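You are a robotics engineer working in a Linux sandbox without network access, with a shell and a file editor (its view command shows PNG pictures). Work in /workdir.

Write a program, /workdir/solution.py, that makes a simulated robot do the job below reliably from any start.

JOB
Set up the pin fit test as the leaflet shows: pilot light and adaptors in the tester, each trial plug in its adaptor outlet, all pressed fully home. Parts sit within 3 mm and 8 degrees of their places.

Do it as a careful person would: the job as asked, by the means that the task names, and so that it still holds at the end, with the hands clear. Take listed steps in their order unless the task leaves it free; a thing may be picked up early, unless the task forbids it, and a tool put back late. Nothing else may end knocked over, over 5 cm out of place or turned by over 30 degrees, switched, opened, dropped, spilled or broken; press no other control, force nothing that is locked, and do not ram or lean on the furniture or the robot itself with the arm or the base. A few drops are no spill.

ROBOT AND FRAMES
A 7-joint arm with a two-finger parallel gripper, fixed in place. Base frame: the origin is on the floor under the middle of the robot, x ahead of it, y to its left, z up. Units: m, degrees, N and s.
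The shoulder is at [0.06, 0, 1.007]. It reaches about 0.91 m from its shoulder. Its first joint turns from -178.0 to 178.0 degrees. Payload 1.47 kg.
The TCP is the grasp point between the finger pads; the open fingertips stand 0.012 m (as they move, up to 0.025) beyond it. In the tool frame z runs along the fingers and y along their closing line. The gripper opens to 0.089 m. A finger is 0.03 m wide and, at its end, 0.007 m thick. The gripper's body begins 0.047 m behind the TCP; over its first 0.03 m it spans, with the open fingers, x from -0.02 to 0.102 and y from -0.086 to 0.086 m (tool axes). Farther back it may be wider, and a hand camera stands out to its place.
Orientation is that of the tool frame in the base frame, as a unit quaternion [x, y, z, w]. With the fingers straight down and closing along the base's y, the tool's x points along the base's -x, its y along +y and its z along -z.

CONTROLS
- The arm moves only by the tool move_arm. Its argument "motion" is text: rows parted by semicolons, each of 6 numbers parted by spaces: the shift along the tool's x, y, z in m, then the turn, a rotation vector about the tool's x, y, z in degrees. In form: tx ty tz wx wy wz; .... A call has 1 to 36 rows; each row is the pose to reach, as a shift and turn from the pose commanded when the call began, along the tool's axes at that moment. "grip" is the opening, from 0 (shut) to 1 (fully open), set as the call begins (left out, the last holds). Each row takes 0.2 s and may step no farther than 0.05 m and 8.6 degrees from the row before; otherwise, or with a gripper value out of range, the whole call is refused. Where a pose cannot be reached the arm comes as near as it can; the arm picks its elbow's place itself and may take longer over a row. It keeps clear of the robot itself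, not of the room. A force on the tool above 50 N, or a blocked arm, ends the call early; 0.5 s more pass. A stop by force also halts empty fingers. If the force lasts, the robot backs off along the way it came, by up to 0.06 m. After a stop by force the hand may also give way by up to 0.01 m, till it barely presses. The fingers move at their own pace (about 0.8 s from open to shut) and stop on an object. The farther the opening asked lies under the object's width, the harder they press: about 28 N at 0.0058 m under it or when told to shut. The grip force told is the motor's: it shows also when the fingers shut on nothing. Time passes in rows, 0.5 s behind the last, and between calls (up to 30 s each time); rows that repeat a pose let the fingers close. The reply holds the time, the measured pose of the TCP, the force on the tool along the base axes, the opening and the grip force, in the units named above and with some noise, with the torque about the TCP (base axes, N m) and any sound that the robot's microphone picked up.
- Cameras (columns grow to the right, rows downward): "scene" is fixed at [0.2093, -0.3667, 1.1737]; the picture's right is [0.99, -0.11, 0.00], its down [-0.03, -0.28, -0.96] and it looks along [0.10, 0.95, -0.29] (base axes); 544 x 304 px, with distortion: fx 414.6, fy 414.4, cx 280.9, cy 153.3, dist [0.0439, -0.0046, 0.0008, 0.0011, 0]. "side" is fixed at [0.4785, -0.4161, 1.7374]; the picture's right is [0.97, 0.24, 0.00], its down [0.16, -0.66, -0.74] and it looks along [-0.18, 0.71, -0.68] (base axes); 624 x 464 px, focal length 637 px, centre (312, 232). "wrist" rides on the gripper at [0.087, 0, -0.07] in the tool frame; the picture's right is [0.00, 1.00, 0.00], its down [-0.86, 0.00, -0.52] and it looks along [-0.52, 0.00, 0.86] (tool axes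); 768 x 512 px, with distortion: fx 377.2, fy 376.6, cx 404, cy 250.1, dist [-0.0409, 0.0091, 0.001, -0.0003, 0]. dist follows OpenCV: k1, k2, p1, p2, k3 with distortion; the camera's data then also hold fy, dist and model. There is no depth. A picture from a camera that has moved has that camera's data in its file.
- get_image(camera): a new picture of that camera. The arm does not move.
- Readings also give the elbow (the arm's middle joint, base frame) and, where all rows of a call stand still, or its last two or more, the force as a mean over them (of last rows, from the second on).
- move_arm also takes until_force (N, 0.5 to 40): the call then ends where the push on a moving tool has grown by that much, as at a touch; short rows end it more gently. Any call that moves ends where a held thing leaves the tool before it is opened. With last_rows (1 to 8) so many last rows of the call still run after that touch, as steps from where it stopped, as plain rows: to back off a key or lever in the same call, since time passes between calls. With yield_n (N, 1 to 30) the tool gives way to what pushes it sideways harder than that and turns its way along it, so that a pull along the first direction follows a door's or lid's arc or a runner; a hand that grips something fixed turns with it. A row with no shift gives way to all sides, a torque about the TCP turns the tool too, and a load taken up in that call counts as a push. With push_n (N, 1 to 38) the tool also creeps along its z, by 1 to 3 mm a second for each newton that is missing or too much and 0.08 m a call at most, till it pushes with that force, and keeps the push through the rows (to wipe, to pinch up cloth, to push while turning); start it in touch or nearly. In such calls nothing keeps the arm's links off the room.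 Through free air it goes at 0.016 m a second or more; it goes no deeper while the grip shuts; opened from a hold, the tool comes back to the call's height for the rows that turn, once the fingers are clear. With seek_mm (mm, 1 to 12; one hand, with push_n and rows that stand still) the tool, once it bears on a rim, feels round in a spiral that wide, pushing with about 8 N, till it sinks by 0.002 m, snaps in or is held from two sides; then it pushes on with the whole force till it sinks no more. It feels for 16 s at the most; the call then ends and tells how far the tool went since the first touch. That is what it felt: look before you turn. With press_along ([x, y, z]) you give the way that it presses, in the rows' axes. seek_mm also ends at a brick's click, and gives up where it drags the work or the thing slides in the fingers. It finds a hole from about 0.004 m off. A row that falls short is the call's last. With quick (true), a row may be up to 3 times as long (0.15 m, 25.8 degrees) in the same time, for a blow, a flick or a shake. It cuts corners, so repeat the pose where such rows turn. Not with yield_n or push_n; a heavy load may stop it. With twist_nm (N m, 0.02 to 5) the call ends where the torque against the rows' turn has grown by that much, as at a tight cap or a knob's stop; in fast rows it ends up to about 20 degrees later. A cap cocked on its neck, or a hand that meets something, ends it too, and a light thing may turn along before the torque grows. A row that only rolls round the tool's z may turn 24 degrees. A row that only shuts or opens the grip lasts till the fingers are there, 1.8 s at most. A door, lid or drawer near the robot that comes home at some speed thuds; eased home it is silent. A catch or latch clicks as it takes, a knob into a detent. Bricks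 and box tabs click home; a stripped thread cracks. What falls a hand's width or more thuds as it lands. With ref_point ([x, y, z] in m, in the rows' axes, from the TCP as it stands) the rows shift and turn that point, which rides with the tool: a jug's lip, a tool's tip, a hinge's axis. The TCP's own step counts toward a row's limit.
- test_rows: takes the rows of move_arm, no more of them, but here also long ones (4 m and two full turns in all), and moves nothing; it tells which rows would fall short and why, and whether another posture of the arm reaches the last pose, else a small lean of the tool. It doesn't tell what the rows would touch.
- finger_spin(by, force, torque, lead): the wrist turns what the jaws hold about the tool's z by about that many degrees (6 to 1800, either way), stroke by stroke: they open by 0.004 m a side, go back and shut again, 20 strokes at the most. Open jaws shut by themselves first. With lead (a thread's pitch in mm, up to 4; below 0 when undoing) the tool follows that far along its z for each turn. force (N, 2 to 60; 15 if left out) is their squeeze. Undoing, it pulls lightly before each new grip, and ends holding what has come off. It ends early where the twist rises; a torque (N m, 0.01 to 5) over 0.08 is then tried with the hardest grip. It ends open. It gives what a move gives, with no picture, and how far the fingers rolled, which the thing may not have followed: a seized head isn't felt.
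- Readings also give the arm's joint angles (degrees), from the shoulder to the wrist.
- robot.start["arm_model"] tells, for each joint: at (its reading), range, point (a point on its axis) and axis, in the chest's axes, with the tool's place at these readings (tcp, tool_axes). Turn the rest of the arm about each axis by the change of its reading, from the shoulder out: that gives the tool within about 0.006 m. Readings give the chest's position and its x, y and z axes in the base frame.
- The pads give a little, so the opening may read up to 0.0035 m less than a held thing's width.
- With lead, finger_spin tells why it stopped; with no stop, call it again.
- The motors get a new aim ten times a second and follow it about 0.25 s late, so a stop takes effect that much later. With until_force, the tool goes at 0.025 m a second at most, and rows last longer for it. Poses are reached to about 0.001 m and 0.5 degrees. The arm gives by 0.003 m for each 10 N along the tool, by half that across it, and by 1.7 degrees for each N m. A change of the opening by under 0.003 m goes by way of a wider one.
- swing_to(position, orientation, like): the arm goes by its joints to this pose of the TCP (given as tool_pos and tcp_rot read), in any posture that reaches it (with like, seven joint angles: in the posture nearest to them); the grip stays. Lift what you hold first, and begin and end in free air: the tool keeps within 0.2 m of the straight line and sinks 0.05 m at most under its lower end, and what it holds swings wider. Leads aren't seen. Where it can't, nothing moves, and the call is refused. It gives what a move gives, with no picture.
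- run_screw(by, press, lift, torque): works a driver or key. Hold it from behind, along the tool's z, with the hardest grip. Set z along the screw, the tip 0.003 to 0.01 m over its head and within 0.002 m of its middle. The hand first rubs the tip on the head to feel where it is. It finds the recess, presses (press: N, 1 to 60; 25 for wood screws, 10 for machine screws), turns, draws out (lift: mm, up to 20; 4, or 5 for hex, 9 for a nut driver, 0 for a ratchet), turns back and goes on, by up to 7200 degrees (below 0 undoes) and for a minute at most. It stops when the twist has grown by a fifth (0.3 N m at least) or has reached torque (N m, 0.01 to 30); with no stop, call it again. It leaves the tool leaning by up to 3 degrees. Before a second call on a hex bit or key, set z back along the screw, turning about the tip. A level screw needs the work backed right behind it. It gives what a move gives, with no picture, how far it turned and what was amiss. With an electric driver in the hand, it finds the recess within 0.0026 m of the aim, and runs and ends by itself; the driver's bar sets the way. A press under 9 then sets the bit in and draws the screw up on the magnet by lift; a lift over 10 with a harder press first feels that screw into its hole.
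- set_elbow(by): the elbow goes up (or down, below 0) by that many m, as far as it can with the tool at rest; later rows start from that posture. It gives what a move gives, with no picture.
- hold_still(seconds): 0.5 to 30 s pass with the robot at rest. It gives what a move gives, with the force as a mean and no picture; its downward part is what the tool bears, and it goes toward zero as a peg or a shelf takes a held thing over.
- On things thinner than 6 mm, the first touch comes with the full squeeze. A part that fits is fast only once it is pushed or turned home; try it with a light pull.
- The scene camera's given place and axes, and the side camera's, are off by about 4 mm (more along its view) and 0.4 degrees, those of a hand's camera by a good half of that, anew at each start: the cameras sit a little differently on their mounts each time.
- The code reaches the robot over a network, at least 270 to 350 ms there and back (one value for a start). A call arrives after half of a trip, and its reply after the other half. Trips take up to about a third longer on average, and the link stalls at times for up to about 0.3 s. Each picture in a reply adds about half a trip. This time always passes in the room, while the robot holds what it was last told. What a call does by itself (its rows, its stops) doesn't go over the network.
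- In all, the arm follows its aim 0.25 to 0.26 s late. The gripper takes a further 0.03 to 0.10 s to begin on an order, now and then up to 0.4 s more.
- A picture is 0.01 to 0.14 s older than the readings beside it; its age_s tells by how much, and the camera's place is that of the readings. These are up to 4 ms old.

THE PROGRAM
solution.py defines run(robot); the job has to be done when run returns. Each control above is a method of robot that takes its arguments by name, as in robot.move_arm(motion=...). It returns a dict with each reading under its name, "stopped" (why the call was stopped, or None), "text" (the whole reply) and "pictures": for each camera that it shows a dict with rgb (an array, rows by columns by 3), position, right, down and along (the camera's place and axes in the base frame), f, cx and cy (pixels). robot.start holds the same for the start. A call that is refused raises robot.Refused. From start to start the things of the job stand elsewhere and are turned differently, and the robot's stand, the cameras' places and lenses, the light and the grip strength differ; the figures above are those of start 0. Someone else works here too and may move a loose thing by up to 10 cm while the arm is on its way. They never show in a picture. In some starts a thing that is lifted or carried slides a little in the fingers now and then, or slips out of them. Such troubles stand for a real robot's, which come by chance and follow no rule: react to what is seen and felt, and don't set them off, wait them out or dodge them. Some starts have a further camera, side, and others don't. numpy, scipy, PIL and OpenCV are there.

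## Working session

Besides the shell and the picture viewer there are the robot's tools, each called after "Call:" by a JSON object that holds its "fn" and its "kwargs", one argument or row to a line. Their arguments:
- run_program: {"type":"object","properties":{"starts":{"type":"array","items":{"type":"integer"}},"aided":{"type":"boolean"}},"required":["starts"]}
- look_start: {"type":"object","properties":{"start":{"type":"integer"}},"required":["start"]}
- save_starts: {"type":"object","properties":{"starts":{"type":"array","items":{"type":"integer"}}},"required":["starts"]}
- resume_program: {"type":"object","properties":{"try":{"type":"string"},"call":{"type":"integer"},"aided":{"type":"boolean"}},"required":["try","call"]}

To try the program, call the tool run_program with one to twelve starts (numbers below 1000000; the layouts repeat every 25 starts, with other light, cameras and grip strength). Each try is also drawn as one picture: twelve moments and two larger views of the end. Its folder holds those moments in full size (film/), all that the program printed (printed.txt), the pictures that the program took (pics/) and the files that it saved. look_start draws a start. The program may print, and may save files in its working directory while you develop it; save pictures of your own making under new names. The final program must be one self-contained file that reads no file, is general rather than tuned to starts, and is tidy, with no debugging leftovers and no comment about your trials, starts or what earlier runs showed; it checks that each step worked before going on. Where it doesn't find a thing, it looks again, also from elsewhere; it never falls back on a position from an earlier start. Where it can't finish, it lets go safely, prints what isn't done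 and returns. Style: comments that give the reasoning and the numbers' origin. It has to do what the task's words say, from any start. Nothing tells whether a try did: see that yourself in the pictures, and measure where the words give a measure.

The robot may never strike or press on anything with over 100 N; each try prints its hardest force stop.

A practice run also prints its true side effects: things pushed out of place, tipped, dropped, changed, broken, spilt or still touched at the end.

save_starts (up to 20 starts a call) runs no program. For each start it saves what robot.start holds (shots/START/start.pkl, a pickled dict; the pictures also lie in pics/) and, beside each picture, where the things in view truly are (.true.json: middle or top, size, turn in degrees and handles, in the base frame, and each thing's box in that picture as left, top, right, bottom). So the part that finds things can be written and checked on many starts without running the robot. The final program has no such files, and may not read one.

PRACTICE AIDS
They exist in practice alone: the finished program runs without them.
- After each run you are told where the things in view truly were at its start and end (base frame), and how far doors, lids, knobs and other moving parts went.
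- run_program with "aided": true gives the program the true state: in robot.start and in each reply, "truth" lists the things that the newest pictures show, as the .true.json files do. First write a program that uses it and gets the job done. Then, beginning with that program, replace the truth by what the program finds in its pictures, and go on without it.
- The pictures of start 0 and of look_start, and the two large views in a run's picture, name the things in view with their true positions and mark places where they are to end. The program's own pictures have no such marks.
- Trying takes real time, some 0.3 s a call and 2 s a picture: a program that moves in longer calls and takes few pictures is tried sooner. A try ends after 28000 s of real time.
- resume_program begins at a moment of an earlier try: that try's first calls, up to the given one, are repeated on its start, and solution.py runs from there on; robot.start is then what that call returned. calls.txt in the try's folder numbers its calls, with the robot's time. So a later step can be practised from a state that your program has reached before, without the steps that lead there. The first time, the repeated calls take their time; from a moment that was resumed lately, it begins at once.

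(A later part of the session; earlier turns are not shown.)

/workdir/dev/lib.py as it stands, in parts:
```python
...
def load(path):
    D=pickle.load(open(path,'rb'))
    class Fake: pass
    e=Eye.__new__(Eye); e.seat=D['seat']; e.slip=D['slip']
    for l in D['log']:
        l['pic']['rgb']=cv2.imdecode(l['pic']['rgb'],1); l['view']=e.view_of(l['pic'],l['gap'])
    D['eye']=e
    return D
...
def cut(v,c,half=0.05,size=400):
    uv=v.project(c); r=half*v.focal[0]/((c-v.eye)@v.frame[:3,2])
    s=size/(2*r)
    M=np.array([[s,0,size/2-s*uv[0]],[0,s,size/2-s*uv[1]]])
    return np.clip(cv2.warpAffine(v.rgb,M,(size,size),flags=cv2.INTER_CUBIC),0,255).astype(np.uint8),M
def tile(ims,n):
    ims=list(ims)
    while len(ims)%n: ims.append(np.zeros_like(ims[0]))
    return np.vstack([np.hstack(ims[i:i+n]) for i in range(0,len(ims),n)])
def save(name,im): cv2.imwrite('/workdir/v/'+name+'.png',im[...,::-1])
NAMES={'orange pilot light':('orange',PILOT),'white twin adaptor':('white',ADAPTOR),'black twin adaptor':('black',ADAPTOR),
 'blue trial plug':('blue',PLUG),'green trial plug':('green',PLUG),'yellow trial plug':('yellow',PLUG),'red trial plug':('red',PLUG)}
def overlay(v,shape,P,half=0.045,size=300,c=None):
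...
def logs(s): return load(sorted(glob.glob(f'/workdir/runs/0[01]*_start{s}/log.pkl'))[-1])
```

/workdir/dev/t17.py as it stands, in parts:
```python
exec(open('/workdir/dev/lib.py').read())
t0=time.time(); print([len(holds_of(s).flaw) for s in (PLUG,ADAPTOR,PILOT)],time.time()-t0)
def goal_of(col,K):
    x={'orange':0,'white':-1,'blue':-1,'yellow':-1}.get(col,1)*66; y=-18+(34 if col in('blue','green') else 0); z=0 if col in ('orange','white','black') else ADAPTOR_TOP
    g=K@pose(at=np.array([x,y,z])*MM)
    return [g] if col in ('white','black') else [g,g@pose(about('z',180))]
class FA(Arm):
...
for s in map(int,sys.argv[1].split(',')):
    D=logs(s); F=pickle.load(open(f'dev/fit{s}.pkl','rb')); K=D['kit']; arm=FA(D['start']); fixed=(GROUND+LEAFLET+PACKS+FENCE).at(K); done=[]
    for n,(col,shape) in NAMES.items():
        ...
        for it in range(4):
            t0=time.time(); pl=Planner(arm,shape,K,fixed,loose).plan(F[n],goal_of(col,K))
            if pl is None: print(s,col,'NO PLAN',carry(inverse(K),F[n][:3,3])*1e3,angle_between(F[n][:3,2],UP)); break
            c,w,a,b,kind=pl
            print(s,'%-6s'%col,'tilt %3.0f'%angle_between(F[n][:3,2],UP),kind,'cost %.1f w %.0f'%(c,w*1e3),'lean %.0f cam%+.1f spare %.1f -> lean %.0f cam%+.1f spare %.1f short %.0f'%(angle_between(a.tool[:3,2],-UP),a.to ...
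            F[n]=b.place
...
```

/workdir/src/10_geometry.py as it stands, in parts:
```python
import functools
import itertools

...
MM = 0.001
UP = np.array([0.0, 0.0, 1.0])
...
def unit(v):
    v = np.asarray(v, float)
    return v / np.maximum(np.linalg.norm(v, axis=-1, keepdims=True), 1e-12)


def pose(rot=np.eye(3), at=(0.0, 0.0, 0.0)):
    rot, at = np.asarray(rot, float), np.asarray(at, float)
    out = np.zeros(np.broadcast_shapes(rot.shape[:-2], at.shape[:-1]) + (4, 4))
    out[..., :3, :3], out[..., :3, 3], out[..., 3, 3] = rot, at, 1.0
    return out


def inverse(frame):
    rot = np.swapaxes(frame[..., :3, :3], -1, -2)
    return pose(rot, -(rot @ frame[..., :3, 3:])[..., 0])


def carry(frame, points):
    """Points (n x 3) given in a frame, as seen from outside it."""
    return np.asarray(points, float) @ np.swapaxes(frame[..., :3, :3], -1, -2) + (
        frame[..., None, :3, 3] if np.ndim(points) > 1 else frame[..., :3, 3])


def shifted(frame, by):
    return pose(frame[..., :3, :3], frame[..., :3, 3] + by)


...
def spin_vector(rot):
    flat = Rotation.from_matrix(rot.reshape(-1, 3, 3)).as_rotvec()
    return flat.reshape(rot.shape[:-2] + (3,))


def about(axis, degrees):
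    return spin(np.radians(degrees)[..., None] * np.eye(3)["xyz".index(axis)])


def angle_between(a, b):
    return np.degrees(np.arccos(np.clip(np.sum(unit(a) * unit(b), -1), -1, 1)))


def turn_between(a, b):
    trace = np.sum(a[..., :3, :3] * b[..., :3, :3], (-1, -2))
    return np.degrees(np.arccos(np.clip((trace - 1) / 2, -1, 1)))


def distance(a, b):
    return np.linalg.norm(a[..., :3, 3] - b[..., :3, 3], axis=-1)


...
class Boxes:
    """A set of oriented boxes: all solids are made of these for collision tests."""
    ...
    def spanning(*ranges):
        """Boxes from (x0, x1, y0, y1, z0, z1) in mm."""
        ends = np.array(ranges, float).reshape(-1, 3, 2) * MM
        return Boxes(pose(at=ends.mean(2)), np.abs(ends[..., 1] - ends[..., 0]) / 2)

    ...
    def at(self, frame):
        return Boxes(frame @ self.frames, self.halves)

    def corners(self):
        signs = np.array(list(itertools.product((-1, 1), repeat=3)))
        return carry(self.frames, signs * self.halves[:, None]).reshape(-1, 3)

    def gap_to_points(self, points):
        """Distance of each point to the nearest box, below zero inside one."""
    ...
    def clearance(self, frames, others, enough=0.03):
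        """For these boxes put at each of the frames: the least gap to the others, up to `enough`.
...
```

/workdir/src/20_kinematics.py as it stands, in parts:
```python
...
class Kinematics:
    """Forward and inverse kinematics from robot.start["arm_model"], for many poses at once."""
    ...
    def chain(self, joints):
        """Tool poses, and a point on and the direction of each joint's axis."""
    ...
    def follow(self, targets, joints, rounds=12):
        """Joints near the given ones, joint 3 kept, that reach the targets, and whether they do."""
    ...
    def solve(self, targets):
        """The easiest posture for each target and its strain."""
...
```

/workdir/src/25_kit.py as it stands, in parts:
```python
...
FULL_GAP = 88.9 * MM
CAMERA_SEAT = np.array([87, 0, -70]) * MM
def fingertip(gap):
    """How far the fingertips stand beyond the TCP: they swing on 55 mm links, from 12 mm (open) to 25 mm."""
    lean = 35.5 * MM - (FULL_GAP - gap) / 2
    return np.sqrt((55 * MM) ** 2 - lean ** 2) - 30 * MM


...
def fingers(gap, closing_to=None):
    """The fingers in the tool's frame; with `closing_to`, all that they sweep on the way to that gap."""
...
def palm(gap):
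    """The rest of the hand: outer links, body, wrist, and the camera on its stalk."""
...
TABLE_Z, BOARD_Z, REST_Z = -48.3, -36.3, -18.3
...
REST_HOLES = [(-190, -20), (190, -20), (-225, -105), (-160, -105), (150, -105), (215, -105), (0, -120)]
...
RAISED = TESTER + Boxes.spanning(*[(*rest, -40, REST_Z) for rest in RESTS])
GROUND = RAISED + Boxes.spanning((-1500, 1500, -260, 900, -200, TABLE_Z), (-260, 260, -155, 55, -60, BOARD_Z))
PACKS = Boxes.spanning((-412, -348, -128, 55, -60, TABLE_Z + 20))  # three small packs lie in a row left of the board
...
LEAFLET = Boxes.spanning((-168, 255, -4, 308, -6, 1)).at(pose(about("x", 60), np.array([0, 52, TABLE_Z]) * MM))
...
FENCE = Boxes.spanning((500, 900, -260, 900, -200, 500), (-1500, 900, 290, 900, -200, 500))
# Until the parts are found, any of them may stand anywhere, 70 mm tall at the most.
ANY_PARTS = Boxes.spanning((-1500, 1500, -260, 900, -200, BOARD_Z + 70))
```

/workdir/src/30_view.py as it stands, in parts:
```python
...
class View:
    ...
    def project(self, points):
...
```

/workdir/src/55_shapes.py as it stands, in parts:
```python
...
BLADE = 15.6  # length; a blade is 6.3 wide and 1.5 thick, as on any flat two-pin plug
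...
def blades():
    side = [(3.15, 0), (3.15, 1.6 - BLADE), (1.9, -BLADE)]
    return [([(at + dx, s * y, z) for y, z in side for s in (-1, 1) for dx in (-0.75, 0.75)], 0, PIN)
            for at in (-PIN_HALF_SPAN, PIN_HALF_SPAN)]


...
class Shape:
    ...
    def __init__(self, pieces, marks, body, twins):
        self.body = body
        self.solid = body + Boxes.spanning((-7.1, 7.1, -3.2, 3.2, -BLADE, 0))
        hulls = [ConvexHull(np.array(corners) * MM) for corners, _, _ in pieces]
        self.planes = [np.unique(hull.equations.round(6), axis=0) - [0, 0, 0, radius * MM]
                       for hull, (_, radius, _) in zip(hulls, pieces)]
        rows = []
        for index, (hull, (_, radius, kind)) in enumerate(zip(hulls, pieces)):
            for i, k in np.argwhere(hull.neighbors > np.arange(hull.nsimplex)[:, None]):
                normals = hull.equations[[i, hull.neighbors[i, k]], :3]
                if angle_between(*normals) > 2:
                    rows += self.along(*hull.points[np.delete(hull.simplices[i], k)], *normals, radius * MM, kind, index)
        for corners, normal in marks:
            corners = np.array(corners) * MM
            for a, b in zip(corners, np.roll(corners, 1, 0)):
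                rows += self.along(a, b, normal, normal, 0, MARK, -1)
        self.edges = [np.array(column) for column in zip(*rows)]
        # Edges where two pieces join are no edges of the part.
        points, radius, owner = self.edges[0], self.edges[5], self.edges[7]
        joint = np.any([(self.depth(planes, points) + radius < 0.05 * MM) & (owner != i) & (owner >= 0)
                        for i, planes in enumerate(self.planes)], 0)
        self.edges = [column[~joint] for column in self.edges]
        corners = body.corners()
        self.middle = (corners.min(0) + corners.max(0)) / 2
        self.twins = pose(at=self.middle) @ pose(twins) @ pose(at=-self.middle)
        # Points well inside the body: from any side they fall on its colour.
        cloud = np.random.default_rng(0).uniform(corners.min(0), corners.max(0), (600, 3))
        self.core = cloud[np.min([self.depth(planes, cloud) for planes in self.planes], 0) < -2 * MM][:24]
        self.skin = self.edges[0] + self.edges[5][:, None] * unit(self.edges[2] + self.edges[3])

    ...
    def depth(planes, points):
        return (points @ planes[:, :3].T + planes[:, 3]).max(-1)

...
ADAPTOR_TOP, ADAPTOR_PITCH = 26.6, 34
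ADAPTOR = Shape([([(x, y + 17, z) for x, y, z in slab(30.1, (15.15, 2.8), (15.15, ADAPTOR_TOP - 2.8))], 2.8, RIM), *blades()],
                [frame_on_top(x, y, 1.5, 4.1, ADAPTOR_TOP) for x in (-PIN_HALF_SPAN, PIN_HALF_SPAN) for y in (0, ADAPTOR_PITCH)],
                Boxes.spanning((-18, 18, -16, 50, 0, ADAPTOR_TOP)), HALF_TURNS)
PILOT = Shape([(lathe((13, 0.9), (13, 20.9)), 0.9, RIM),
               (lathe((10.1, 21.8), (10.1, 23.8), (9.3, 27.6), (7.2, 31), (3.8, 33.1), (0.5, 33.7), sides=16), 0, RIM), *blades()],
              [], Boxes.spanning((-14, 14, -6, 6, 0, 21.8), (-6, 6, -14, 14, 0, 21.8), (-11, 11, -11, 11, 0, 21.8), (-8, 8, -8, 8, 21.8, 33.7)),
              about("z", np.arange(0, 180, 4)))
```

View /workdir/start0/pics/000_side.png

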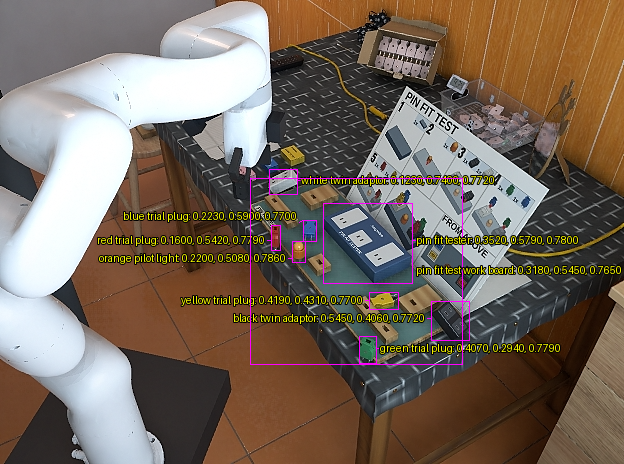

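```bash
cd /workdir; cat > src/40_arm.py <<'EOF'
# ---------------------------------------------------------------- moving

class Trouble(Exception):
    """A step did not work out; the caller looks again and plans anew."""


class Arm:
    """Sends the moves and keeps the newest readings."""

    GIVE = 0.45 * MM  # per newton; the arm gives 0.4 to 0.8 mm, so steps of this size never overshoot

    def __init__(self, robot):
        self.robot, self.kin = robot, Kinematics(robot.start)
        self.heard, self.tare = "", np.zeros(3)
        self.read(robot.start)

    def read(self, reply):
        self.reply = reply
        self.tool = pose(Rotation.from_quat(reply["tcp_rot"]).as_matrix(), reply["tool_pos"])
        self.joints, self.gap = np.array(reply["joint angles"]), reply["finger_gap"]
        self.force = np.array(reply.get("mean force", reply["force"])) - self.tare
        self.heard += str(reply.get("heard", ""))

    def call(self, control, **arguments):
        try:
            self.read(control(**arguments))
        except self.robot.Refused as refusal:
            raise Trouble(f"move refused: {refusal}") from refusal
        return not self.reply["stopped"]

    def rows(self, steps, **options):
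        """One call of move_arm, with steps as (shift, turn in radians); tells whether it ran to its end."""
        text = "; ".join(" ".join(f"{x:.5f}" for x in np.r_[step[:3], np.degrees(step[3:])]) for step in steps)
        return self.call(self.robot.move_arm, motion=text, **options) and "out of reach" not in self.reply["text"]

    def wait(self, count=2, **options):
        return self.rows([np.zeros(6)] * count, **options)

    def open_to(self, gap):
        self.wait(1, grip=float(np.clip(gap / FULL_GAP, 0, 1)))

    def zero_force(self):
        self.wait(3)
        self.tare, self.force = self.tare + self.force, np.zeros(3)

    def line(self, target, stride=0.02, **options):
        """Add to the commanded pose what the tool lacks of the target."""
        change = inverse(self.tool) @ target
        whole = np.r_[change[:3, 3], spin_vector(change[:3, :3])]
        count = int(np.clip(np.ceil(max(np.linalg.norm(whole[:3]) / stride, np.linalg.norm(whole[3:]) / 0.06)), 1, 36))
        return self.rows([whole * (i + 1) / count for i in range(count)], **options)

    def glide(self, target, limit=4.0, stride=0.005, settle=True):
        """Go straight to a pose, unless a force of `limit` is met first.

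        The joints stick, most of all as they reverse, and leave the tool up to 3 mm off. So the way is gone
        in stages, short ones first, and each makes up for what the last one missed."""
        start, length = self.tool, distance(self.tool, target)
        marks = [mark for mark in np.r_[0.003, 0.007, np.arange(0.014, length, 0.014)] if mark < length - 0.002]
        stages = [pose(target[:3, :3], start[:3, 3] + mark / length * (target - start)[:3, 3]) for mark in marks] + [target]
        for count, stage in enumerate(stages + [target] * 5 * settle):
            if count >= len(stages) and distance(self.tool, target) < 0.4 * MM and turn_between(self.tool, target) < 0.4:
                break
            if not self.line(stage, stride, until_force=limit) or np.linalg.norm(self.force) > limit + 1.5:
                return False
        return True

    def bear(self, push, floor=-np.inf, rounds=14):
        """Press down with a force, giving way sideways, or stop at a height. With no push, this takes all load off the tool."""
        for _ in range(rounds):
            excess, left = self.force - push * UP, self.tool[2, 3] - floor
            if np.linalg.norm(excess) < 1 + 0.04 * push or left < 0.3 * MM:
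                break
            step = np.clip(self.GIVE * excess, [-0.003, -0.003, -min(0.005, left + 0.3 * MM)], [0.003, 0.003, 0.012])
            step = np.r_[step @ self.tool[:3, :3], 0, 0, 0]
            if not self.rows([step / 2, step, step, step]):
                raise Trouble(f"stopped while pressing: {self.reply['stopped']}")

    def room(self, joints, hand, obstacles):
        """For postures: how near the hand, or the forearm (65 mm round its axis), comes to the obstacles."""
        tool, points, _ = self.kin.chain(joints)
        forearm = points[:, 3, None] + np.linspace(0, 1, 6)[:, None] * (points[:, 5] - points[:, 3])[:, None]
        return np.minimum(hand.clearance(tool, obstacles), obstacles.gap_to_points(forearm).min(1) - 0.065)

    def level_ways(self, goal, load):
        """Ways on which a point that rides with the tool keeps to a straight line, as low as may be.

        A carried part so stays over the table, where it does no harm if it slips."""
        seeds = np.linspace(self.joints, goal, int(np.abs(goal - self.joints).max() // 25) + 2)
        tools = self.kin.chain(seeds)[0]
        points = carry(tools, load)
        for lift in (0, 0.02, 0.045, 0.08, 0.12):
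            line = np.linspace(points[0], points[-1], len(seeds)) + lift * UP
            joints, reached = self.kin.follow(shifted(tools, line - points), seeds)
            if reached.all() and np.isfinite(self.kin.strain(joints)).all():
                yield [*(joints if lift else joints[1:-1]), goal]

    def joint_ways(self, goal):
        """Ways on which the joints go straight, or by way of postures raised at the shoulder."""
        yield [goal]
        for lift, bend in ((7, 0), (14, 0), (22, 0), (22, 15), (32, 15), (45, 25)):
            raised = np.array([0, -lift, 0, bend, 0, lift - bend, 0])
            yield [(self.joints + goal) / 2 + raised, goal]
            yield [self.joints + raised, goal + raised, goal]

    def route(self, goal, hand, obstacles, load):
        ends = self.room(np.array([self.joints, goal]), hand, obstacles)
        for stops in itertools.chain(() if load is None else self.level_ways(goal, load), self.joint_ways(goal)):
            fine = np.concatenate([np.linspace(a, b, int(np.abs(b - a).max() // 1.5) + 4) for a, b in zip([self.joints] + stops, stops)])
            # Near either end the way may be as tight as that end is; elsewhere 15 mm are kept.
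            tool = self.kin.chain(fine)[0]
            need = np.minimum(0.015, np.minimum(ends[0] + 0.2 * distance(tool, tool[0]),
                                                ends[1] + 0.2 * distance(tool, tool[-1])) - 4 * MM)
            inside = (fine > self.kin.range[:, 0]).all() and (fine < self.kin.range[:, 1]).all()
            if inside and (self.room(fine, hand, obstacles) > need).all():
                return stops
        raise Trouble("no free way for the arm")

    def travel(self, target, goal, hand, obstacles, load=None):
        """Go through free air to a pose, in the given posture."""
        for stop in self.route(goal, hand, obstacles, load):
            start = self.joints
            # Short legs keep each swing well inside the bounds under which it is refused.
            tool = self.kin.chain(np.linspace(start, stop, 9))[0][:, :3, 3]
            bow = np.linalg.norm(tool - np.linspace(tool[0], tool[-1], 9), axis=1).max()
            for joints in np.linspace(start, stop, int(np.sqrt(bow / 0.045)) + 2)[1:]:
                self.swing(target if np.allclose(joints, goal) else self.kin.chain(joints[None])[0][0], joints)

    def swing(self, target, joints):
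        if not self.call(self.robot.swing_to, position=target[:3, 3].tolist(), like=joints.tolist(),
                         orientation=Rotation.from_matrix(target[:3, :3]).as_quat().tolist()):
            raise Trouble(f"swing stopped: {self.reply['stopped']}")


EOF
cat > src/75_plan.py <<'EOF'
# ---------------------------------------------------------------- planning holds

def opposite_faces(shape, axis, width):
    """Jaws across the body: (closing direction, width, points midway between its two faces)."""
    first, width = unit(np.cross(axis, [0.6, 0.0, 0.8])), width * MM
    plane = np.stack(np.meshgrid(*[np.arange(-39, 40, 1.5) * MM] * 2), -1).reshape(-1, 2) @ [first, np.cross(axis, first)]
    points = shape.middle + plane
    inside = [np.min([shape.depth(planes, points + side * (width / 2 - 0.3 * MM) * axis) for planes in shape.planes], 0) < 0
              for side in (-1, 1)]
    return axis, width, points[np.all(inside, 0)]


def end_to_end(shape):
    """Jaws on the top and on both blades' tips: good only for moving a part out of a corner."""
    return UP, shape.top + BLADE * MM, np.array([(x * MM, y * MM, (shape.top - BLADE * MM) / 2) for x in (-7, 7) for y in (-2, 2)])


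class Holds:
    """The ways to hold a shape in some jaws, as tool frames in the part's frame.

    Holds of one family differ only in where the pads lie on the faces."""

    def __init__(self, shape, jaws, across):
        rows = []
        for axis, width, face in jaws:
            first = unit(np.cross(axis, UP if abs(axis[2]) < 0.5 else [1.0, 0, 0]))
            turns = np.array([np.c_[side * first, side * axis, np.cross(first, axis)] @ about("y", angle)
                              for side in (-1, 1) for angle in np.arange(0, 360, 7.5)])
            tips = np.array([(x, 0, z) for x in across for z in (-10, -6, -2, 1, 3, 5, 8, 11, 14, 18, 22)]) * MM
            frames = (pose(turns, face.mean(0))[:, None] @ pose(at=tips - [0, 0, fingertip(width)])).reshape(-1, 4, 4)
            family = np.repeat(np.arange(len(turns)), len(tips)) + 1000 * len(rows)
            local = carry(inverse(frames), face)
            touch = (np.abs(local[..., 0]) < 14 * MM) & (np.abs(local[..., 2] - fingertip(width) + 20 * MM) < 19 * MM)
            count = np.maximum(touch.sum(1), 1)
            centre = touch @ face / count[:, None]
            # Friction resists pivoting by the spread of the patch that the pads cover; the push home acts along the blades.
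            spread = np.sqrt((touch * np.sum((face - centre[:, None]) ** 2, -1)).sum(1) / count)
            lever = np.abs(np.cross(centre, UP) @ axis)
            # Pads that end at the rim of a narrow face may slip off it.
            cover = np.where(touch, fingertip(width) - local[..., 2], 0).max(1)
            keep = np.nonzero((spread > 3.6 * MM) & (cover > 2.5 * MM))[0]
            keep = keep[(fingers(width + 3 * MM).clearance(frames[keep], shape.solid) > 0.5 * MM)
                        & (palm(width).clearance(frames[keep], shape.solid) > 4 * MM)]
            flaw = (np.maximum(0, 7 * MM - spread) / (2.5 * MM) + np.maximum(0, 8 * MM - cover) / (4 * MM)
                    + 0.4 * lever / np.maximum(spread, MM) + 0.01 * np.abs(carry(inverse(frames), shape.middle)[:, 0]) / MM)
            rows.append((frames[keep], np.full(len(keep), width), family[keep], flaw[keep] + 1.5 * (len(face) == 4)))
        self.frames, self.width, self.family, self.flaw = (np.concatenate(column) for column in zip(*rows))


@functools.cache
def holds_of(shape):
    x, y, z = np.eye(3)
    if shape is ADAPTOR:
        return Holds(shape, [opposite_faces(shape, *jaws) for jaws in ((x, 35.9), (y, 65.8), (z, ADAPTOR_TOP))], range(-24, 25, 6))
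    if shape is PILOT:
        jaws = [opposite_faces(shape, about("z", angle) @ x, 27.8) for angle in range(0, 180, 15)]
        return Holds(shape, jaws + [end_to_end(shape)], range(-10, 11, 5))
    return Holds(shape, [opposite_faces(shape, x, 27.3), opposite_faces(shape, y, 15.7), end_to_end(shape)], range(-16, 17, 4))


def way_out(tools):
    """The steepest direction in which open fingers slide off what stands between them."""
    closing = tools[..., :3, 1]
    return unit(UP - closing[..., 2:] * closing)


@dataclasses.dataclass
class Stop:
    """The hand where it takes or leaves a part."""
    kind: str           # what the part is in or on: "outlet", "hole" or "ground"
    place: np.ndarray   # of the part
    hold: np.ndarray    # the tool in the part's frame
    width: float        # of the part between the pads
    opening: float      # of the fingers round the part
    tool: np.ndarray
    out: np.ndarray     # where the open fingers have slid off the part
    above: np.ndarray   # straight over `tool`, higher than any loose part
    joints: np.ndarray  # the posture there


class Planner:
    """Chooses the hold for one part, and a place on the way if no one hold will do."""

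    SHORTS = np.array([0, 2, 4, 6]) * MM  # the hand may stop that far short in an outlet: the blades are in by 9 mm then

    def __init__(self, arm, shape, kit, fixed, loose, bold=False):
        self.arm, self.shape, self.kit, self.fixed, self.loose = arm, shape, kit, fixed, loose
        self.holds = holds_of(shape)
        # A part's place is known to 0.6 mm. The hand keeps twice that from all things, and the open fingers
        # four times that from the part; a bold plan counts on the finger boxes being 1.5 mm too thick.
        self.least, self.spare = (0.2 * MM, 1.6 * MM) if bold else (1.2 * MM, 2.5 * MM)

    def room(self, tools, width, spare):
        """Room round the hand. Loose parts get 1.5 mm more, as they topple, and the palm 4 mm more."""
        jaws = fingers(width + 2 * spare, width)
        room = jaws.clearance(tools, self.fixed, 8 * MM)
        i = np.nonzero(room > 0)[0]
        room[i] = np.minimum(room[i], jaws.clearance(tools[i], self.loose, 10 * MM) - 1.5 * MM)
        i = np.nonzero(room > 0)[0]
        room[i] = np.minimum(room[i], palm(width + 2 * spare).clearance(tools[i], self.fixed + self.loose, 12 * MM) - 4 * MM)
        return room

    def rate(self, place, among, shorts=(0,)):
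        """What each hold costs with the part at a place."""
        holds, tools = self.holds, place @ self.holds.frames
        cost = np.full(len(tools), np.inf)
        among = among & (tools[:, 2, 2] < -0.1) & (np.abs(tools[:, 2, 1]) < 0.85)
        for width, short in itertools.product(np.unique(holds.width[among]), shorts):
            i = np.nonzero(among & (holds.width == width) & np.isinf(cost))[0]
            room = self.room(shifted(tools[i], short * UP), width, self.spare)
            i, room = i[room > self.least], room[room > self.least]
            cost[i] = np.maximum(0, 4.5 * MM - room) / (4 * MM) + short / (8 * MM)
        # One hold of each family stands for all of it in the test of reach.
        free = np.nonzero(np.isfinite(cost))[0]
        free = free[np.argsort(cost[free] + holds.flaw[free])]
        _, first, member = np.unique(holds.family[free], return_index=True, return_inverse=True)
        cost[free] += 0.7 * self.arm.kin.solve(tools[free[first]])[1][member]
        return cost

    def rate_outlet(self, place, among):
        """As rate, for plugging in: an upright hand pushes straightest, and the camera should see the pilot's blades."""
        cost = self.rate(place, among, self.SHORTS) + 1.2 * (1 + self.holds.frames[:, 2, 2]) + 0.5 * self.holds.flaw
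        if self.shape is PILOT:
            cost += np.maximum(0, 65 - angle_between(carry(self.holds.frames, CAMERA_SEAT), UP)) / 20
        return cost

    def stop(self, kind, place, hold, width):
        """Work out one hold at one place in full; None if the arm or the way out doesn't allow it."""
        tools = shifted(place @ hold, self.SHORTS[:1 if kind == "ground" else None, None] * UP)
        tools = tools[self.room(tools, width, self.spare) > self.least]
        if not len(tools) or tools[0, 2, 2] > -0.05:
            return None
        tool, solid = tools[0], self.shape.solid.at(inverse(hold))
        lowest = (fingers(width + 14 * MM) + palm(width + 14 * MM) + solid).at(tool).corners()[:, 2].min()
        # 65 mm take a plug's blades over its neighbour.
        above = shifted(tool, max(0.065, self.kit[2, 3] + CEILING * MM + 0.01 - lowest) * UP)
        out = shifted(tool, 0.04 * way_out(tool))
        joints, strain = self.arm.kin.solve(tool)
        raised, reached = self.arm.kin.follow(np.array([out, above]), np.repeat(joints, 2, 0))
        if not (np.isfinite(strain[0]) and reached.all() and np.isfinite(self.arm.kin.strain(raised)).all()):
            return None
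        if self.arm.room(joints, Boxes(), self.fixed + self.loose)[0] < 0.01:
            return None
        # The fingers open as wide as they can without coming nearer to anything than they have to.
        path = np.concatenate([np.linspace(tool, out, 7), np.linspace(out, above, 5)[1:]])
        rooms = {spare: self.room(path, width, spare).min() for spare in (7 * MM, 5.5 * MM, 4 * MM, self.spare)}
        spare = max(rooms, key=lambda spare: min(rooms[spare], spare - MM))
        own = min(palm(width).clearance(path, solid.at(tool)).min() - 3 * MM,
                  fingers(width + 2 * spare).clearance(path[6:], solid.at(tool)).min() - MM)
        if rooms[spare] < 0.5 * self.least or own < 0:
            return None
        return Stop(kind, place, hold, width, width + 2 * spare, tool, out, above, raised[1])

    def best(self, cost, start, kind, end):
        """The cheapest hold that works out at both places: (its cost, its family, both stops)."""
        tried = []
        for i in np.argsort(cost)[:600]:
            if np.isinf(cost[i]) or len(tried) > 30:
                break
            if tried.count(self.holds.family[i]) < 2:
                tried.append(self.holds.family[i])
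                take = self.stop("ground", start, self.holds.frames[i], self.holds.width[i])
                leave = take and self.stop(kind, end, take.hold, take.width)
                if leave:
                    return cost[i], tried[-1], take, leave
        return np.inf, None, None, None

    def waysides(self):
        """Where a part can wait to be taken anew: upright in a rest's hole, or lying on a free patch of the board."""
        places = [self.kit @ pose(about("z", turn), np.array([x, y, REST_Z]) * MM) for x, y in REST_HOLES for turn in (0, 180)]
        places = [("hole", place) for place in places  # with its weight on the rest
                  if RAISED.at(self.kit).gap_to_points(carry(place, self.shape.middle * [1, 1, 0])) < MM]
        lying = [about("y", 90), about("y", -90), about("x", 180)] if self.shape is ADAPTOR else [about("x", 90), about("y", 90)]
        spots = np.array([(x, y, BOARD_Z) for x in range(-135, 136, 15) for y in (-115, -100, -85)]
                         + [(x, y, BOARD_Z) for x in (-133, 133) for y in (-60, -30, 0)]) * MM
        for rot, yaw, side in itertools.product(lying, range(0, 360, 30), (-1, 1)):
            foot = np.r_[(rot @ self.shape.middle)[:2], (self.shape.body.corners() @ rot[2]).min()]
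            poses = self.kit @ pose(about("z", yaw), spots[spots[:, 0] * side > 0]) @ pose(rot, -foot)
            room = self.shape.solid.clearance(poses, (RAISED + LEAFLET).at(self.kit) + self.loose, 0.05)
            if room.max() > 6 * MM:
                places.append(("ground", poses[room.argmax()]))
        return [(kind, place) for kind, place in places if self.shape.solid.clearance(place, self.loose)[0] > 6 * MM]

    @staticmethod
    def few(cost, count=1500):
        """An even sample of the holds that cost at most 3 more than the best."""
        good = np.nonzero(cost < cost.min() + 3)[0]
        return np.isin(np.arange(len(cost)), np.random.default_rng(0).permutation(good)[:count])

    def plan(self, start, goals, shunned):
        """The next move towards one of the goals, or with none just to a free place: (family, both stops), or None.

        A straight move is taken unless it is poor (a cost over 3.5) and a way with a halt is cheaper."""
        anyhow = np.ones(len(self.holds.flaw), bool)
        taking = self.rate(start, anyhow) + self.holds.flaw + 2 * np.sum(self.holds.family[:, None] == shunned, 1)
        plans = [(np.inf, None, None, None)]
        plans += [self.best(taking + self.rate_outlet(goal, np.isfinite(taking)), start, "outlet", goal) for goal in goals]
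        cheapest = min(plan[0] for plan in plans)
        if cheapest > 3.5 and np.isfinite(taking).any():
            ending = np.min([self.rate_outlet(goal, anyhow) for goal in goals] or [np.zeros(len(anyhow))], 0) + self.holds.flaw
            first, second = self.few(taking), self.few(ending)
            for kind, place in self.waysides():
                leaving = taking + self.rate(place, first) + 0.6 * (kind == "hole") * (1 + self.holds.frames[:, 2, 2])
                if leaving.min() + ending.min() + 1.5 < cheapest or np.isinf(cheapest) and np.isfinite(leaving.min()):
                    # With no way on from there yet, a place where the part stands more upright may still open one.
                    onward = min((ending + self.rate(place, second)).min(), 12 - 2 * place[2, 2])
                    if leaving.min() + onward + 1.5 < cheapest:
                        plans.append(self.best(leaving + onward + 1.5, start, kind, place))
                        cheapest = min(cheapest, plans[-1][0])
        return min(plans, key=lambda plan: plan[0])[1:] if np.isfinite(cheapest) else None


EOF
python - <<'EOF'
import re
p='/workdir/src/10_geometry.py'; s=open(p).read()
s=s.replace("import functools\n","import dataclasses\nimport functools\n"); open(p,'w').write(s)
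p='/workdir/src/25_kit.py'; s=open(p).read()
s=s.replace("""# Until the parts are found, any of them may stand anywhere, 70 mm tall at the most.
ANY_PARTS = Boxes.spanning((-1500, 1500, -260, 900, -200, BOARD_Z + 70))
""","""# A loose part may be moved at any time, so the hand travels over the height of the tallest, an adaptor on end.
CEILING = BOARD_Z + 68
ANY_PARTS = Boxes.spanning((-1500, 1500, -260, 900, -200, CEILING))
"""); open(p,'w').write(s)
p='/workdir/src/55_shapes.py'; s=open(p).read()
s=s.replace("        self.middle = (corners.min(0) + corners.max(0)) / 2\n","        self.middle, self.top = (corners.min(0) + corners.max(0)) / 2, corners[:, 2].max()\n"); open(p,'w').write(s)
p='/workdir/dev/t17.py'; s=open(p).read()
s=s.replace("pl=Planner(arm,shape,K,fixed,loose).plan(F[n],goal_of(col,K))","pl=Planner(arm,shape,K,fixed,loose).plan(F[n],goal_of(col,K),[]); bold=pl is None\n            if bold: pl=Planner(arm,shape,K,fixed,loose,True).plan(F[n],goal_of(col,K),[])")
s=s.replace("c,w,a,b,kind=pl","c,a,b=pl; w=a.width; kind=b.kind").replace("'cost %.1f w %.0f'%(c,w*1e3)","'BOLD'*bold+'w %.0f'%(w*1e3)").replace("b.short*1e3","(b.tool-b.place@b.hold)[2,3]*1e3")
open(p,'w').write(s)
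EOF
export OMP_NUM_THREADS=1 OPENBLAS_NUM_THREADS=1
(python dev/t17.py 1,4,7 > /tmp/a.txt 2>&1 &  python dev/t17.py 10,16,0 > /tmp/b.txt 2>&1; wait); cat /tmp/a.txt /tmp/b.txt
```

```text
[20178, 22068, 9238] 13.313218116760254
1 orange NO PLAN [273.1358 -86.8294 -34.058 ] 91.32099894867335
1 white  tilt  21 outlet w 66 lean 29 cam-0.3 spare 7.0 -> lean 15 cam-0.3 spare 7.0 short 0 2s
1 black  tilt   5 outlet w 66 lean 5 cam-0.1 spare 7.0 -> lean 0 cam+0.0 spare 7.0 short 0 1s
1 blue   tilt   0 outlet w 16 lean 0 cam-0.0 spare 7.0 -> lean 0 cam+0.0 spare 7.0 short 0 3s
1 green  tilt  90 outlet w 16 lean 68 cam+0.9 spare 4.0 -> lean 23 cam-0.4 spare 7.0 short 0 1s
1 yellow tilt  90 ground w 27 lean 1 cam-0.0 spare 2.5 -> lean 0 cam+0.0 spare 7.0 short 0 8s
1 yellow tilt  90 outlet w 27 lean 68 cam+0.9 spare 5.5 -> lean 23 cam-0.4 spare 7.0 short 0 1s
1 red    tilt  98 hole w 27 lean 15 cam-0.3 spare 5.5 -> lean 83 cam+1.0 spare 7.0 short 0 9s
1 red    tilt   0 outlet w 27 lean 0 cam+0.0 spare 7.0 -> lean 0 cam-0.0 spare 7.0 short 0 3s
4 orange tilt   2 outlet w 28 lean 32 cam-0.5 spare 7.0 -> lean 30 cam-0.5 spare 5.5 short 0 1s
4 white  tilt  18 outlet w 36 lean 3 cam-0.0 spare 5.5 -> lean 15 cam+0.3 spare 7.0 short 0 1s
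4 black  tilt   4 outlet w 36 lean 11 cam+0.2 spare 7.0 -> lean 15 cam+0.3 spare 7.0 short 0 1s
4 blue   tilt   0 outlet w 16 lean 0 cam+0.0 spare 7.0 -> lean 0 cam-0.0 spare 7.0 short 0 2s
4 green  tilt   0 outlet w 16 lean 7 cam+0.1 spare 7.0 -> lean 7 cam+0.1 spare 7.0 short 0 2s
4 yellow NO PLAN [162.7118 -69.9086 -22.1169] 90.86582820779448
4 red    tilt  90 outlet w 27 lean 23 cam+0.4 spare 4.0 -> lean 68 cam-0.9 spare 7.0 short 0 13s
7 orange tilt   1 outlet w 28 lean 31 cam-0.5 spare 7.0 -> lean 30 cam-0.5 spare 5.5 short 0 1s
7 white  tilt  59 outlet w 66 lean 21 cam-0.4 spare 7.0 -> lean 37 cam+0.6 spare 7.0 short 0 1s
7 black  tilt  41 outlet w 66 lean 41 cam-0.3 spare 7.0 -> lean 0 cam-0.0 spare 7.0 short 0 2s
7 blue   tilt 114 outlet w 27 lean 47 cam-0.7 spare 4.0 -> lean 68 cam+0.9 spare 7.0 short 0 1s
7 green  tilt  90 outlet w 27 lean 23 cam-0.4 spare 4.0 -> lean 68 cam+0.9 spare 4.0 short 0 1s
7 yellow NO PLAN [152.5081   0.366  -27.8676] 90.36352702508728
7 red    tilt   0 outlet w 16 lean 15 cam+0.3 spare 7.0 -> lean 15 cam+0.3 spare 5.5 short 6 2s
[20178, 22068, 9238] 13.078142166137695
10 orange tilt   2 outlet w 28 lean 29 cam-0.5 spare 7.0 -> lean 30 cam-0.5 spare 7.0 short 0 1s
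10 white  tilt  90 ground w 27 lean 8 cam+0.1 spare 7.0 -> lean 8 cam+0.1 spare 7.0 short 0 8s
10 white  tilt  90 outlet w 66 lean 60 cam+0.9 spare 7.0 -> lean 30 cam-0.5 spare 7.0 short 0 1s
10 black  tilt   1 outlet w 66 lean 1 cam+0.0 spare 7.0 -> lean 0 cam-0.0 spare 7.0 short 0 1s
10 blue   tilt   0 outlet w 16 lean 7 cam+0.1 spare 7.0 -> lean 7 cam+0.1 spare 7.0 short 0 2s
10 green  tilt   0 outlet w 16 lean 0 cam-0.0 spare 7.0 -> lean 0 cam-0.0 spare 7.0 short 0 2s
10 yellow NO PLAN [151.2755   0.8649 -21.9063] 90.21403288207888
10 red    tilt  90 outlet w 27 lean 15 cam-0.3 spare 4.0 -> lean 75 cam+1.0 spare 7.0 short 4 1s
16 orange tilt   0 outlet w 28 lean 23 cam-0.4 spare 5.5 -> lean 23 cam-0.4 spare 7.0 short 6 1s
16 white  tilt  91 ground w 27 lean 8 cam-0.1 spare 7.0 -> lean 8 cam-0.1 spare 4.0 short 0 7s
16 white  tilt  90 outlet w 66 lean 30 cam-0.5 spare 5.5 -> lean 60 cam+0.9 spare 7.0 short 0 1s
16 black  tilt 179 ground w 66 lean 60 cam+0.9 spare 7.0 -> lean 30 cam-0.5 spare 4.0 short 0 8s
16 black  tilt  90 outlet w 66 lean 23 cam-0.4 spare 7.0 -> lean 67 cam+0.9 spare 7.0 short 0 1s
16 blue   tilt   0 outlet w 16 lean 0 cam-0.0 spare 7.0 -> lean 0 cam-0.0 spare 7.0 short 0 2s
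16 green  tilt   0 outlet w 16 lean 0 cam-0.0 spare 7.0 -> lean 0 cam-0.0 spare 7.0 short 0 3s
16 yellow tilt  90 ground w 58 lean 1 cam+0.0 spare 5.5 -> lean 0 cam-0.0 spare 5.5 short 0 13s
16 yellow tilt  90 outlet w 27 lean 8 cam-0.1 spare 7.0 -> lean 83 cam+1.0 spare 2.5 short 0 1s
16 red    tilt   0 outlet w 27 lean 0 cam+0.0 spare 7.0 -> lean 0 cam+0.0 spare 5.5 short 0 8s
0 orange tilt   1 outlet w 28 lean 31 cam-0.5 spare 7.0 -> lean 30 cam-0.5 spare 5.5 short 0 2s
0 white  tilt  30 outlet w 66 lean 30 cam-0.0 spare 7.0 -> lean 0 cam-0.0 spare 7.0 short 0 2s
0 black  tilt  31 outlet w 66 lean 31 cam-0.0 spare 7.0 -> lean 0 cam+0.0 spare 7.0 short 0 2s
0 blue   tilt  90 ground w 27 lean 15 cam+0.3 spare 4.0 -> lean 15 cam+0.3 spare 7.0 short 0 7s
0 blue   tilt  90 ground w 27 lean 8 cam+0.1 spare 5.5 -> lean 8 cam+0.1 spare 5.5 short 0 8s
0 blue   tilt  90 ground w 27 lean 8 cam+0.1 spare 5.5 -> lean 8 cam+0.1 spare 5.5 short 0 8s
0 blue   tilt  90 ground w 27 lean 8 cam+0.1 spare 5.5 -> lean 8 cam+0.1 spare 5.5 short 0 8s
0 green  tilt   0 outlet w 16 lean 0 cam+0.0 spare 7.0 -> lean 0 cam+0.0 spare 7.0 short 0 3s
0 yellow tilt  90 hole w 27 lean 7 cam-0.1 spare 4.0 -> lean 83 cam+1.0 spare 7.0 short 0 9s
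0 yellow tilt   0 outlet w 27 lean 0 cam+0.0 spare 5.5 -> lean 0 cam+0.0 spare 5.5 short 0 4s
0 red    tilt   0 outlet w 27 lean 0 cam-0.0 spare 7.0 -> lean 0 cam+0.0 spare 5.5 short 0 4s
```

```bash
cd /workdir; cat > dev/t18.py <<'EOF'
exec(open('/workdir/dev/lib.py').read())
ims=[]
for s,n in ((1,'orange pilot light'),(4,'yellow trial plug'),(7,'yellow trial plug'),(10,'yellow trial plug')):
    D=logs(s); F=pickle.load(open(f'dev/fit{s}.pkl','rb')); K=D['kit']; col,shape=NAMES[n]
    P=inverse(K)@F[n]; print(s,n,(P[:3,3]*1e3).round(1),'x',P[:3,0].round(2),'z',P[:3,2].round(2), 'base',F[n][:3,3].round(3))
    for v in [l['view'] for l in D['log'] if l['tag']==n][:2]:
        im,M=cut(v,carry(F[n],shape.middle),0.075,330)
        for fr,h in zip(RAISED.frames,RAISED.halves):
            c=carry(K@fr,np.array([[-1,-1,1],[1,-1,1],[1,1,1],[-1,1,1]])*h); uv=v.project(c)@M[:,:2].T+M[:,2]
            cv2.polylines(im,[np.round(uv).astype(np.int32)],True,(255,0,255),1)
        ims.append(im)
save('a',tile(ims[::2]+ims[1::2],4))
EOF
python dev/t18.py
```

```text
1 orange pilot light [273.1 -86.8 -34.1] x [ 0.17 -0.13  0.98] z [ 0.68  0.73 -0.02] base [0.732 0.007 0.764]
4 yellow trial plug [162.7 -69.9 -22.1] x [-0.01  0.01  1.  ] z [-0.89  0.45 -0.02] base [0.596 0.311 0.777]
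7 yellow trial plug [152.5   0.4 -27.9] x [-0.99  0.17  0.02] z [-0.17 -0.99 -0.01] base [0.494 0.611 0.771]
10 yellow trial plug [151.3   0.9 -21.9] x [ 0.01 -0.01  1.  ] z [-0.75 -0.66 -0.  ] base [0.533 0.402 0.777]
```

View /workdir/v/a.png

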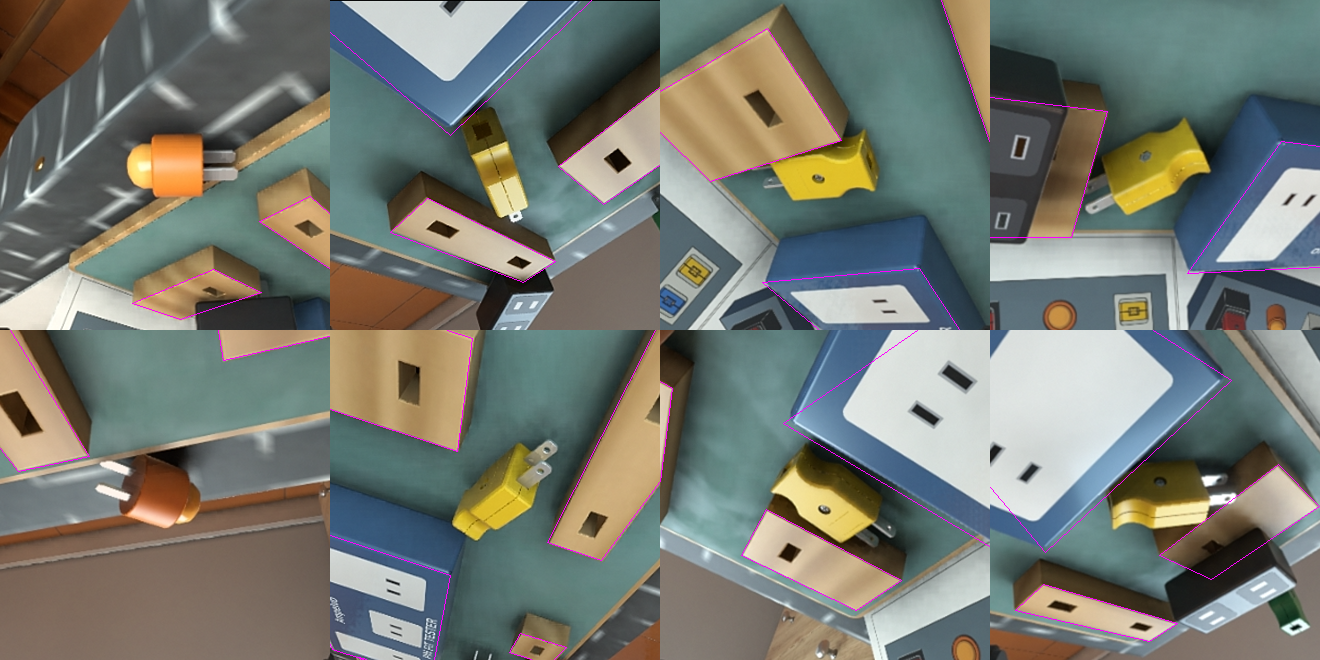

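```bash
cd /workdir; cat > dev/t19.py <<'EOF'
exec(open('/workdir/dev/lib.py').read())
exec(open('/workdir/dev/t17.py').read().split('for s in map')[0].split('\n',2)[2])
for s,n in ((1,'orange pilot light'),(4,'yellow trial plug'),(7,'yellow trial plug'),(10,'yellow trial plug')):
    D=logs(s); F=pickle.load(open(f'dev/fit{s}.pkl','rb')); K=D['kit']; col,shape=NAMES[n]; arm=FA(D['start']); fixed=(GROUND+LEAFLET+PACKS+FENCE).at(K)
    loose=Boxes(); after=False
    for m,(c2,s2) in NAMES.items():
        if m==n: after=True
        elif after: loose=loose+s2.solid.at(F[m])
        else: fixed=fixed+s2.body.at(goal_of(c2,K)[0])
    pl=Planner(arm,shape,K,fixed,loose,True); H=pl.holds; tools=F[n]@H.frames
    ok=(tools[:,2,2]<-0.1)&(np.abs(tools[:,2,1])<0.85)
    for w in np.unique(H.width):
        i=np.nonzero(ok&(H.width==w))[0]
        if not len(i): continue
        r=pl.room(tools[i],w,pl.spare); j=fingers(w+2*pl.spare,w).clearance(tools[i],fixed,0.01)
        print(s,'w %.0f'%(w*1e3),len(i),'room max %.1f jaws %.1f'%(r.max()*1e3,j.max()*1e3),(r>pl.least).sum())
    c=pl.rate(F[n],np.ones(len(H.flaw),bool))+H.flaw; o=np.argsort(c)[:8]
    print(np.isfinite(c).sum(),c[o].round(1),[pl.stop('ground',F[n],H.frames[i],H.width[i]) is not None for i in o if np.isfinite(c[i])],angle_between(tools[o,:3,2],-UP).round(),len(pl.waysides()))
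EOF
python dev/t19.py
```

```text
1 w 28 1662 room max 6.2 jaws 6.2 142
1 w 49 1032 room max -5.6 jaws -5.6 0
74 [1.6 1.6 1.6 1.6 1.6 1.7 1.7 1.7] [True, True, True, True, True, True, True, True] [12. 12. 14. 12. 12. 18. 14. 12.] 55
4 w 16 4476 room max 8.0 jaws 10.0 861
4 w 58 1388 room max -0.3 jaws 2.9 0
861 [0.2 0.2 0.2 0.2 0.2 0.2 0.2 0.2] [True, True, True, True, True, True, True, True] [ 1.  7. 16.  8.  1.  8.  8. 16.] 62
7 w 27 3810 room max -5.6 jaws -5.6 0
7 w 58 1380 room max -1.6 jaws -1.6 0
0 [inf inf inf inf inf inf inf inf] [] [90. 90. 90. 90. 90. 90. 90. 90.] 62
10 w 16 4476 room max 8.0 jaws 10.0 334
10 w 58 1388 room max -7.6 jaws -7.6 0
292 [0.2 0.2 0.2 0.2 0.2 0.2 0.2 0.2] [True, True, True, True, True, True, True, True] [ 7.  7.  7.  7. 15. 15. 15. 15.] 62
```

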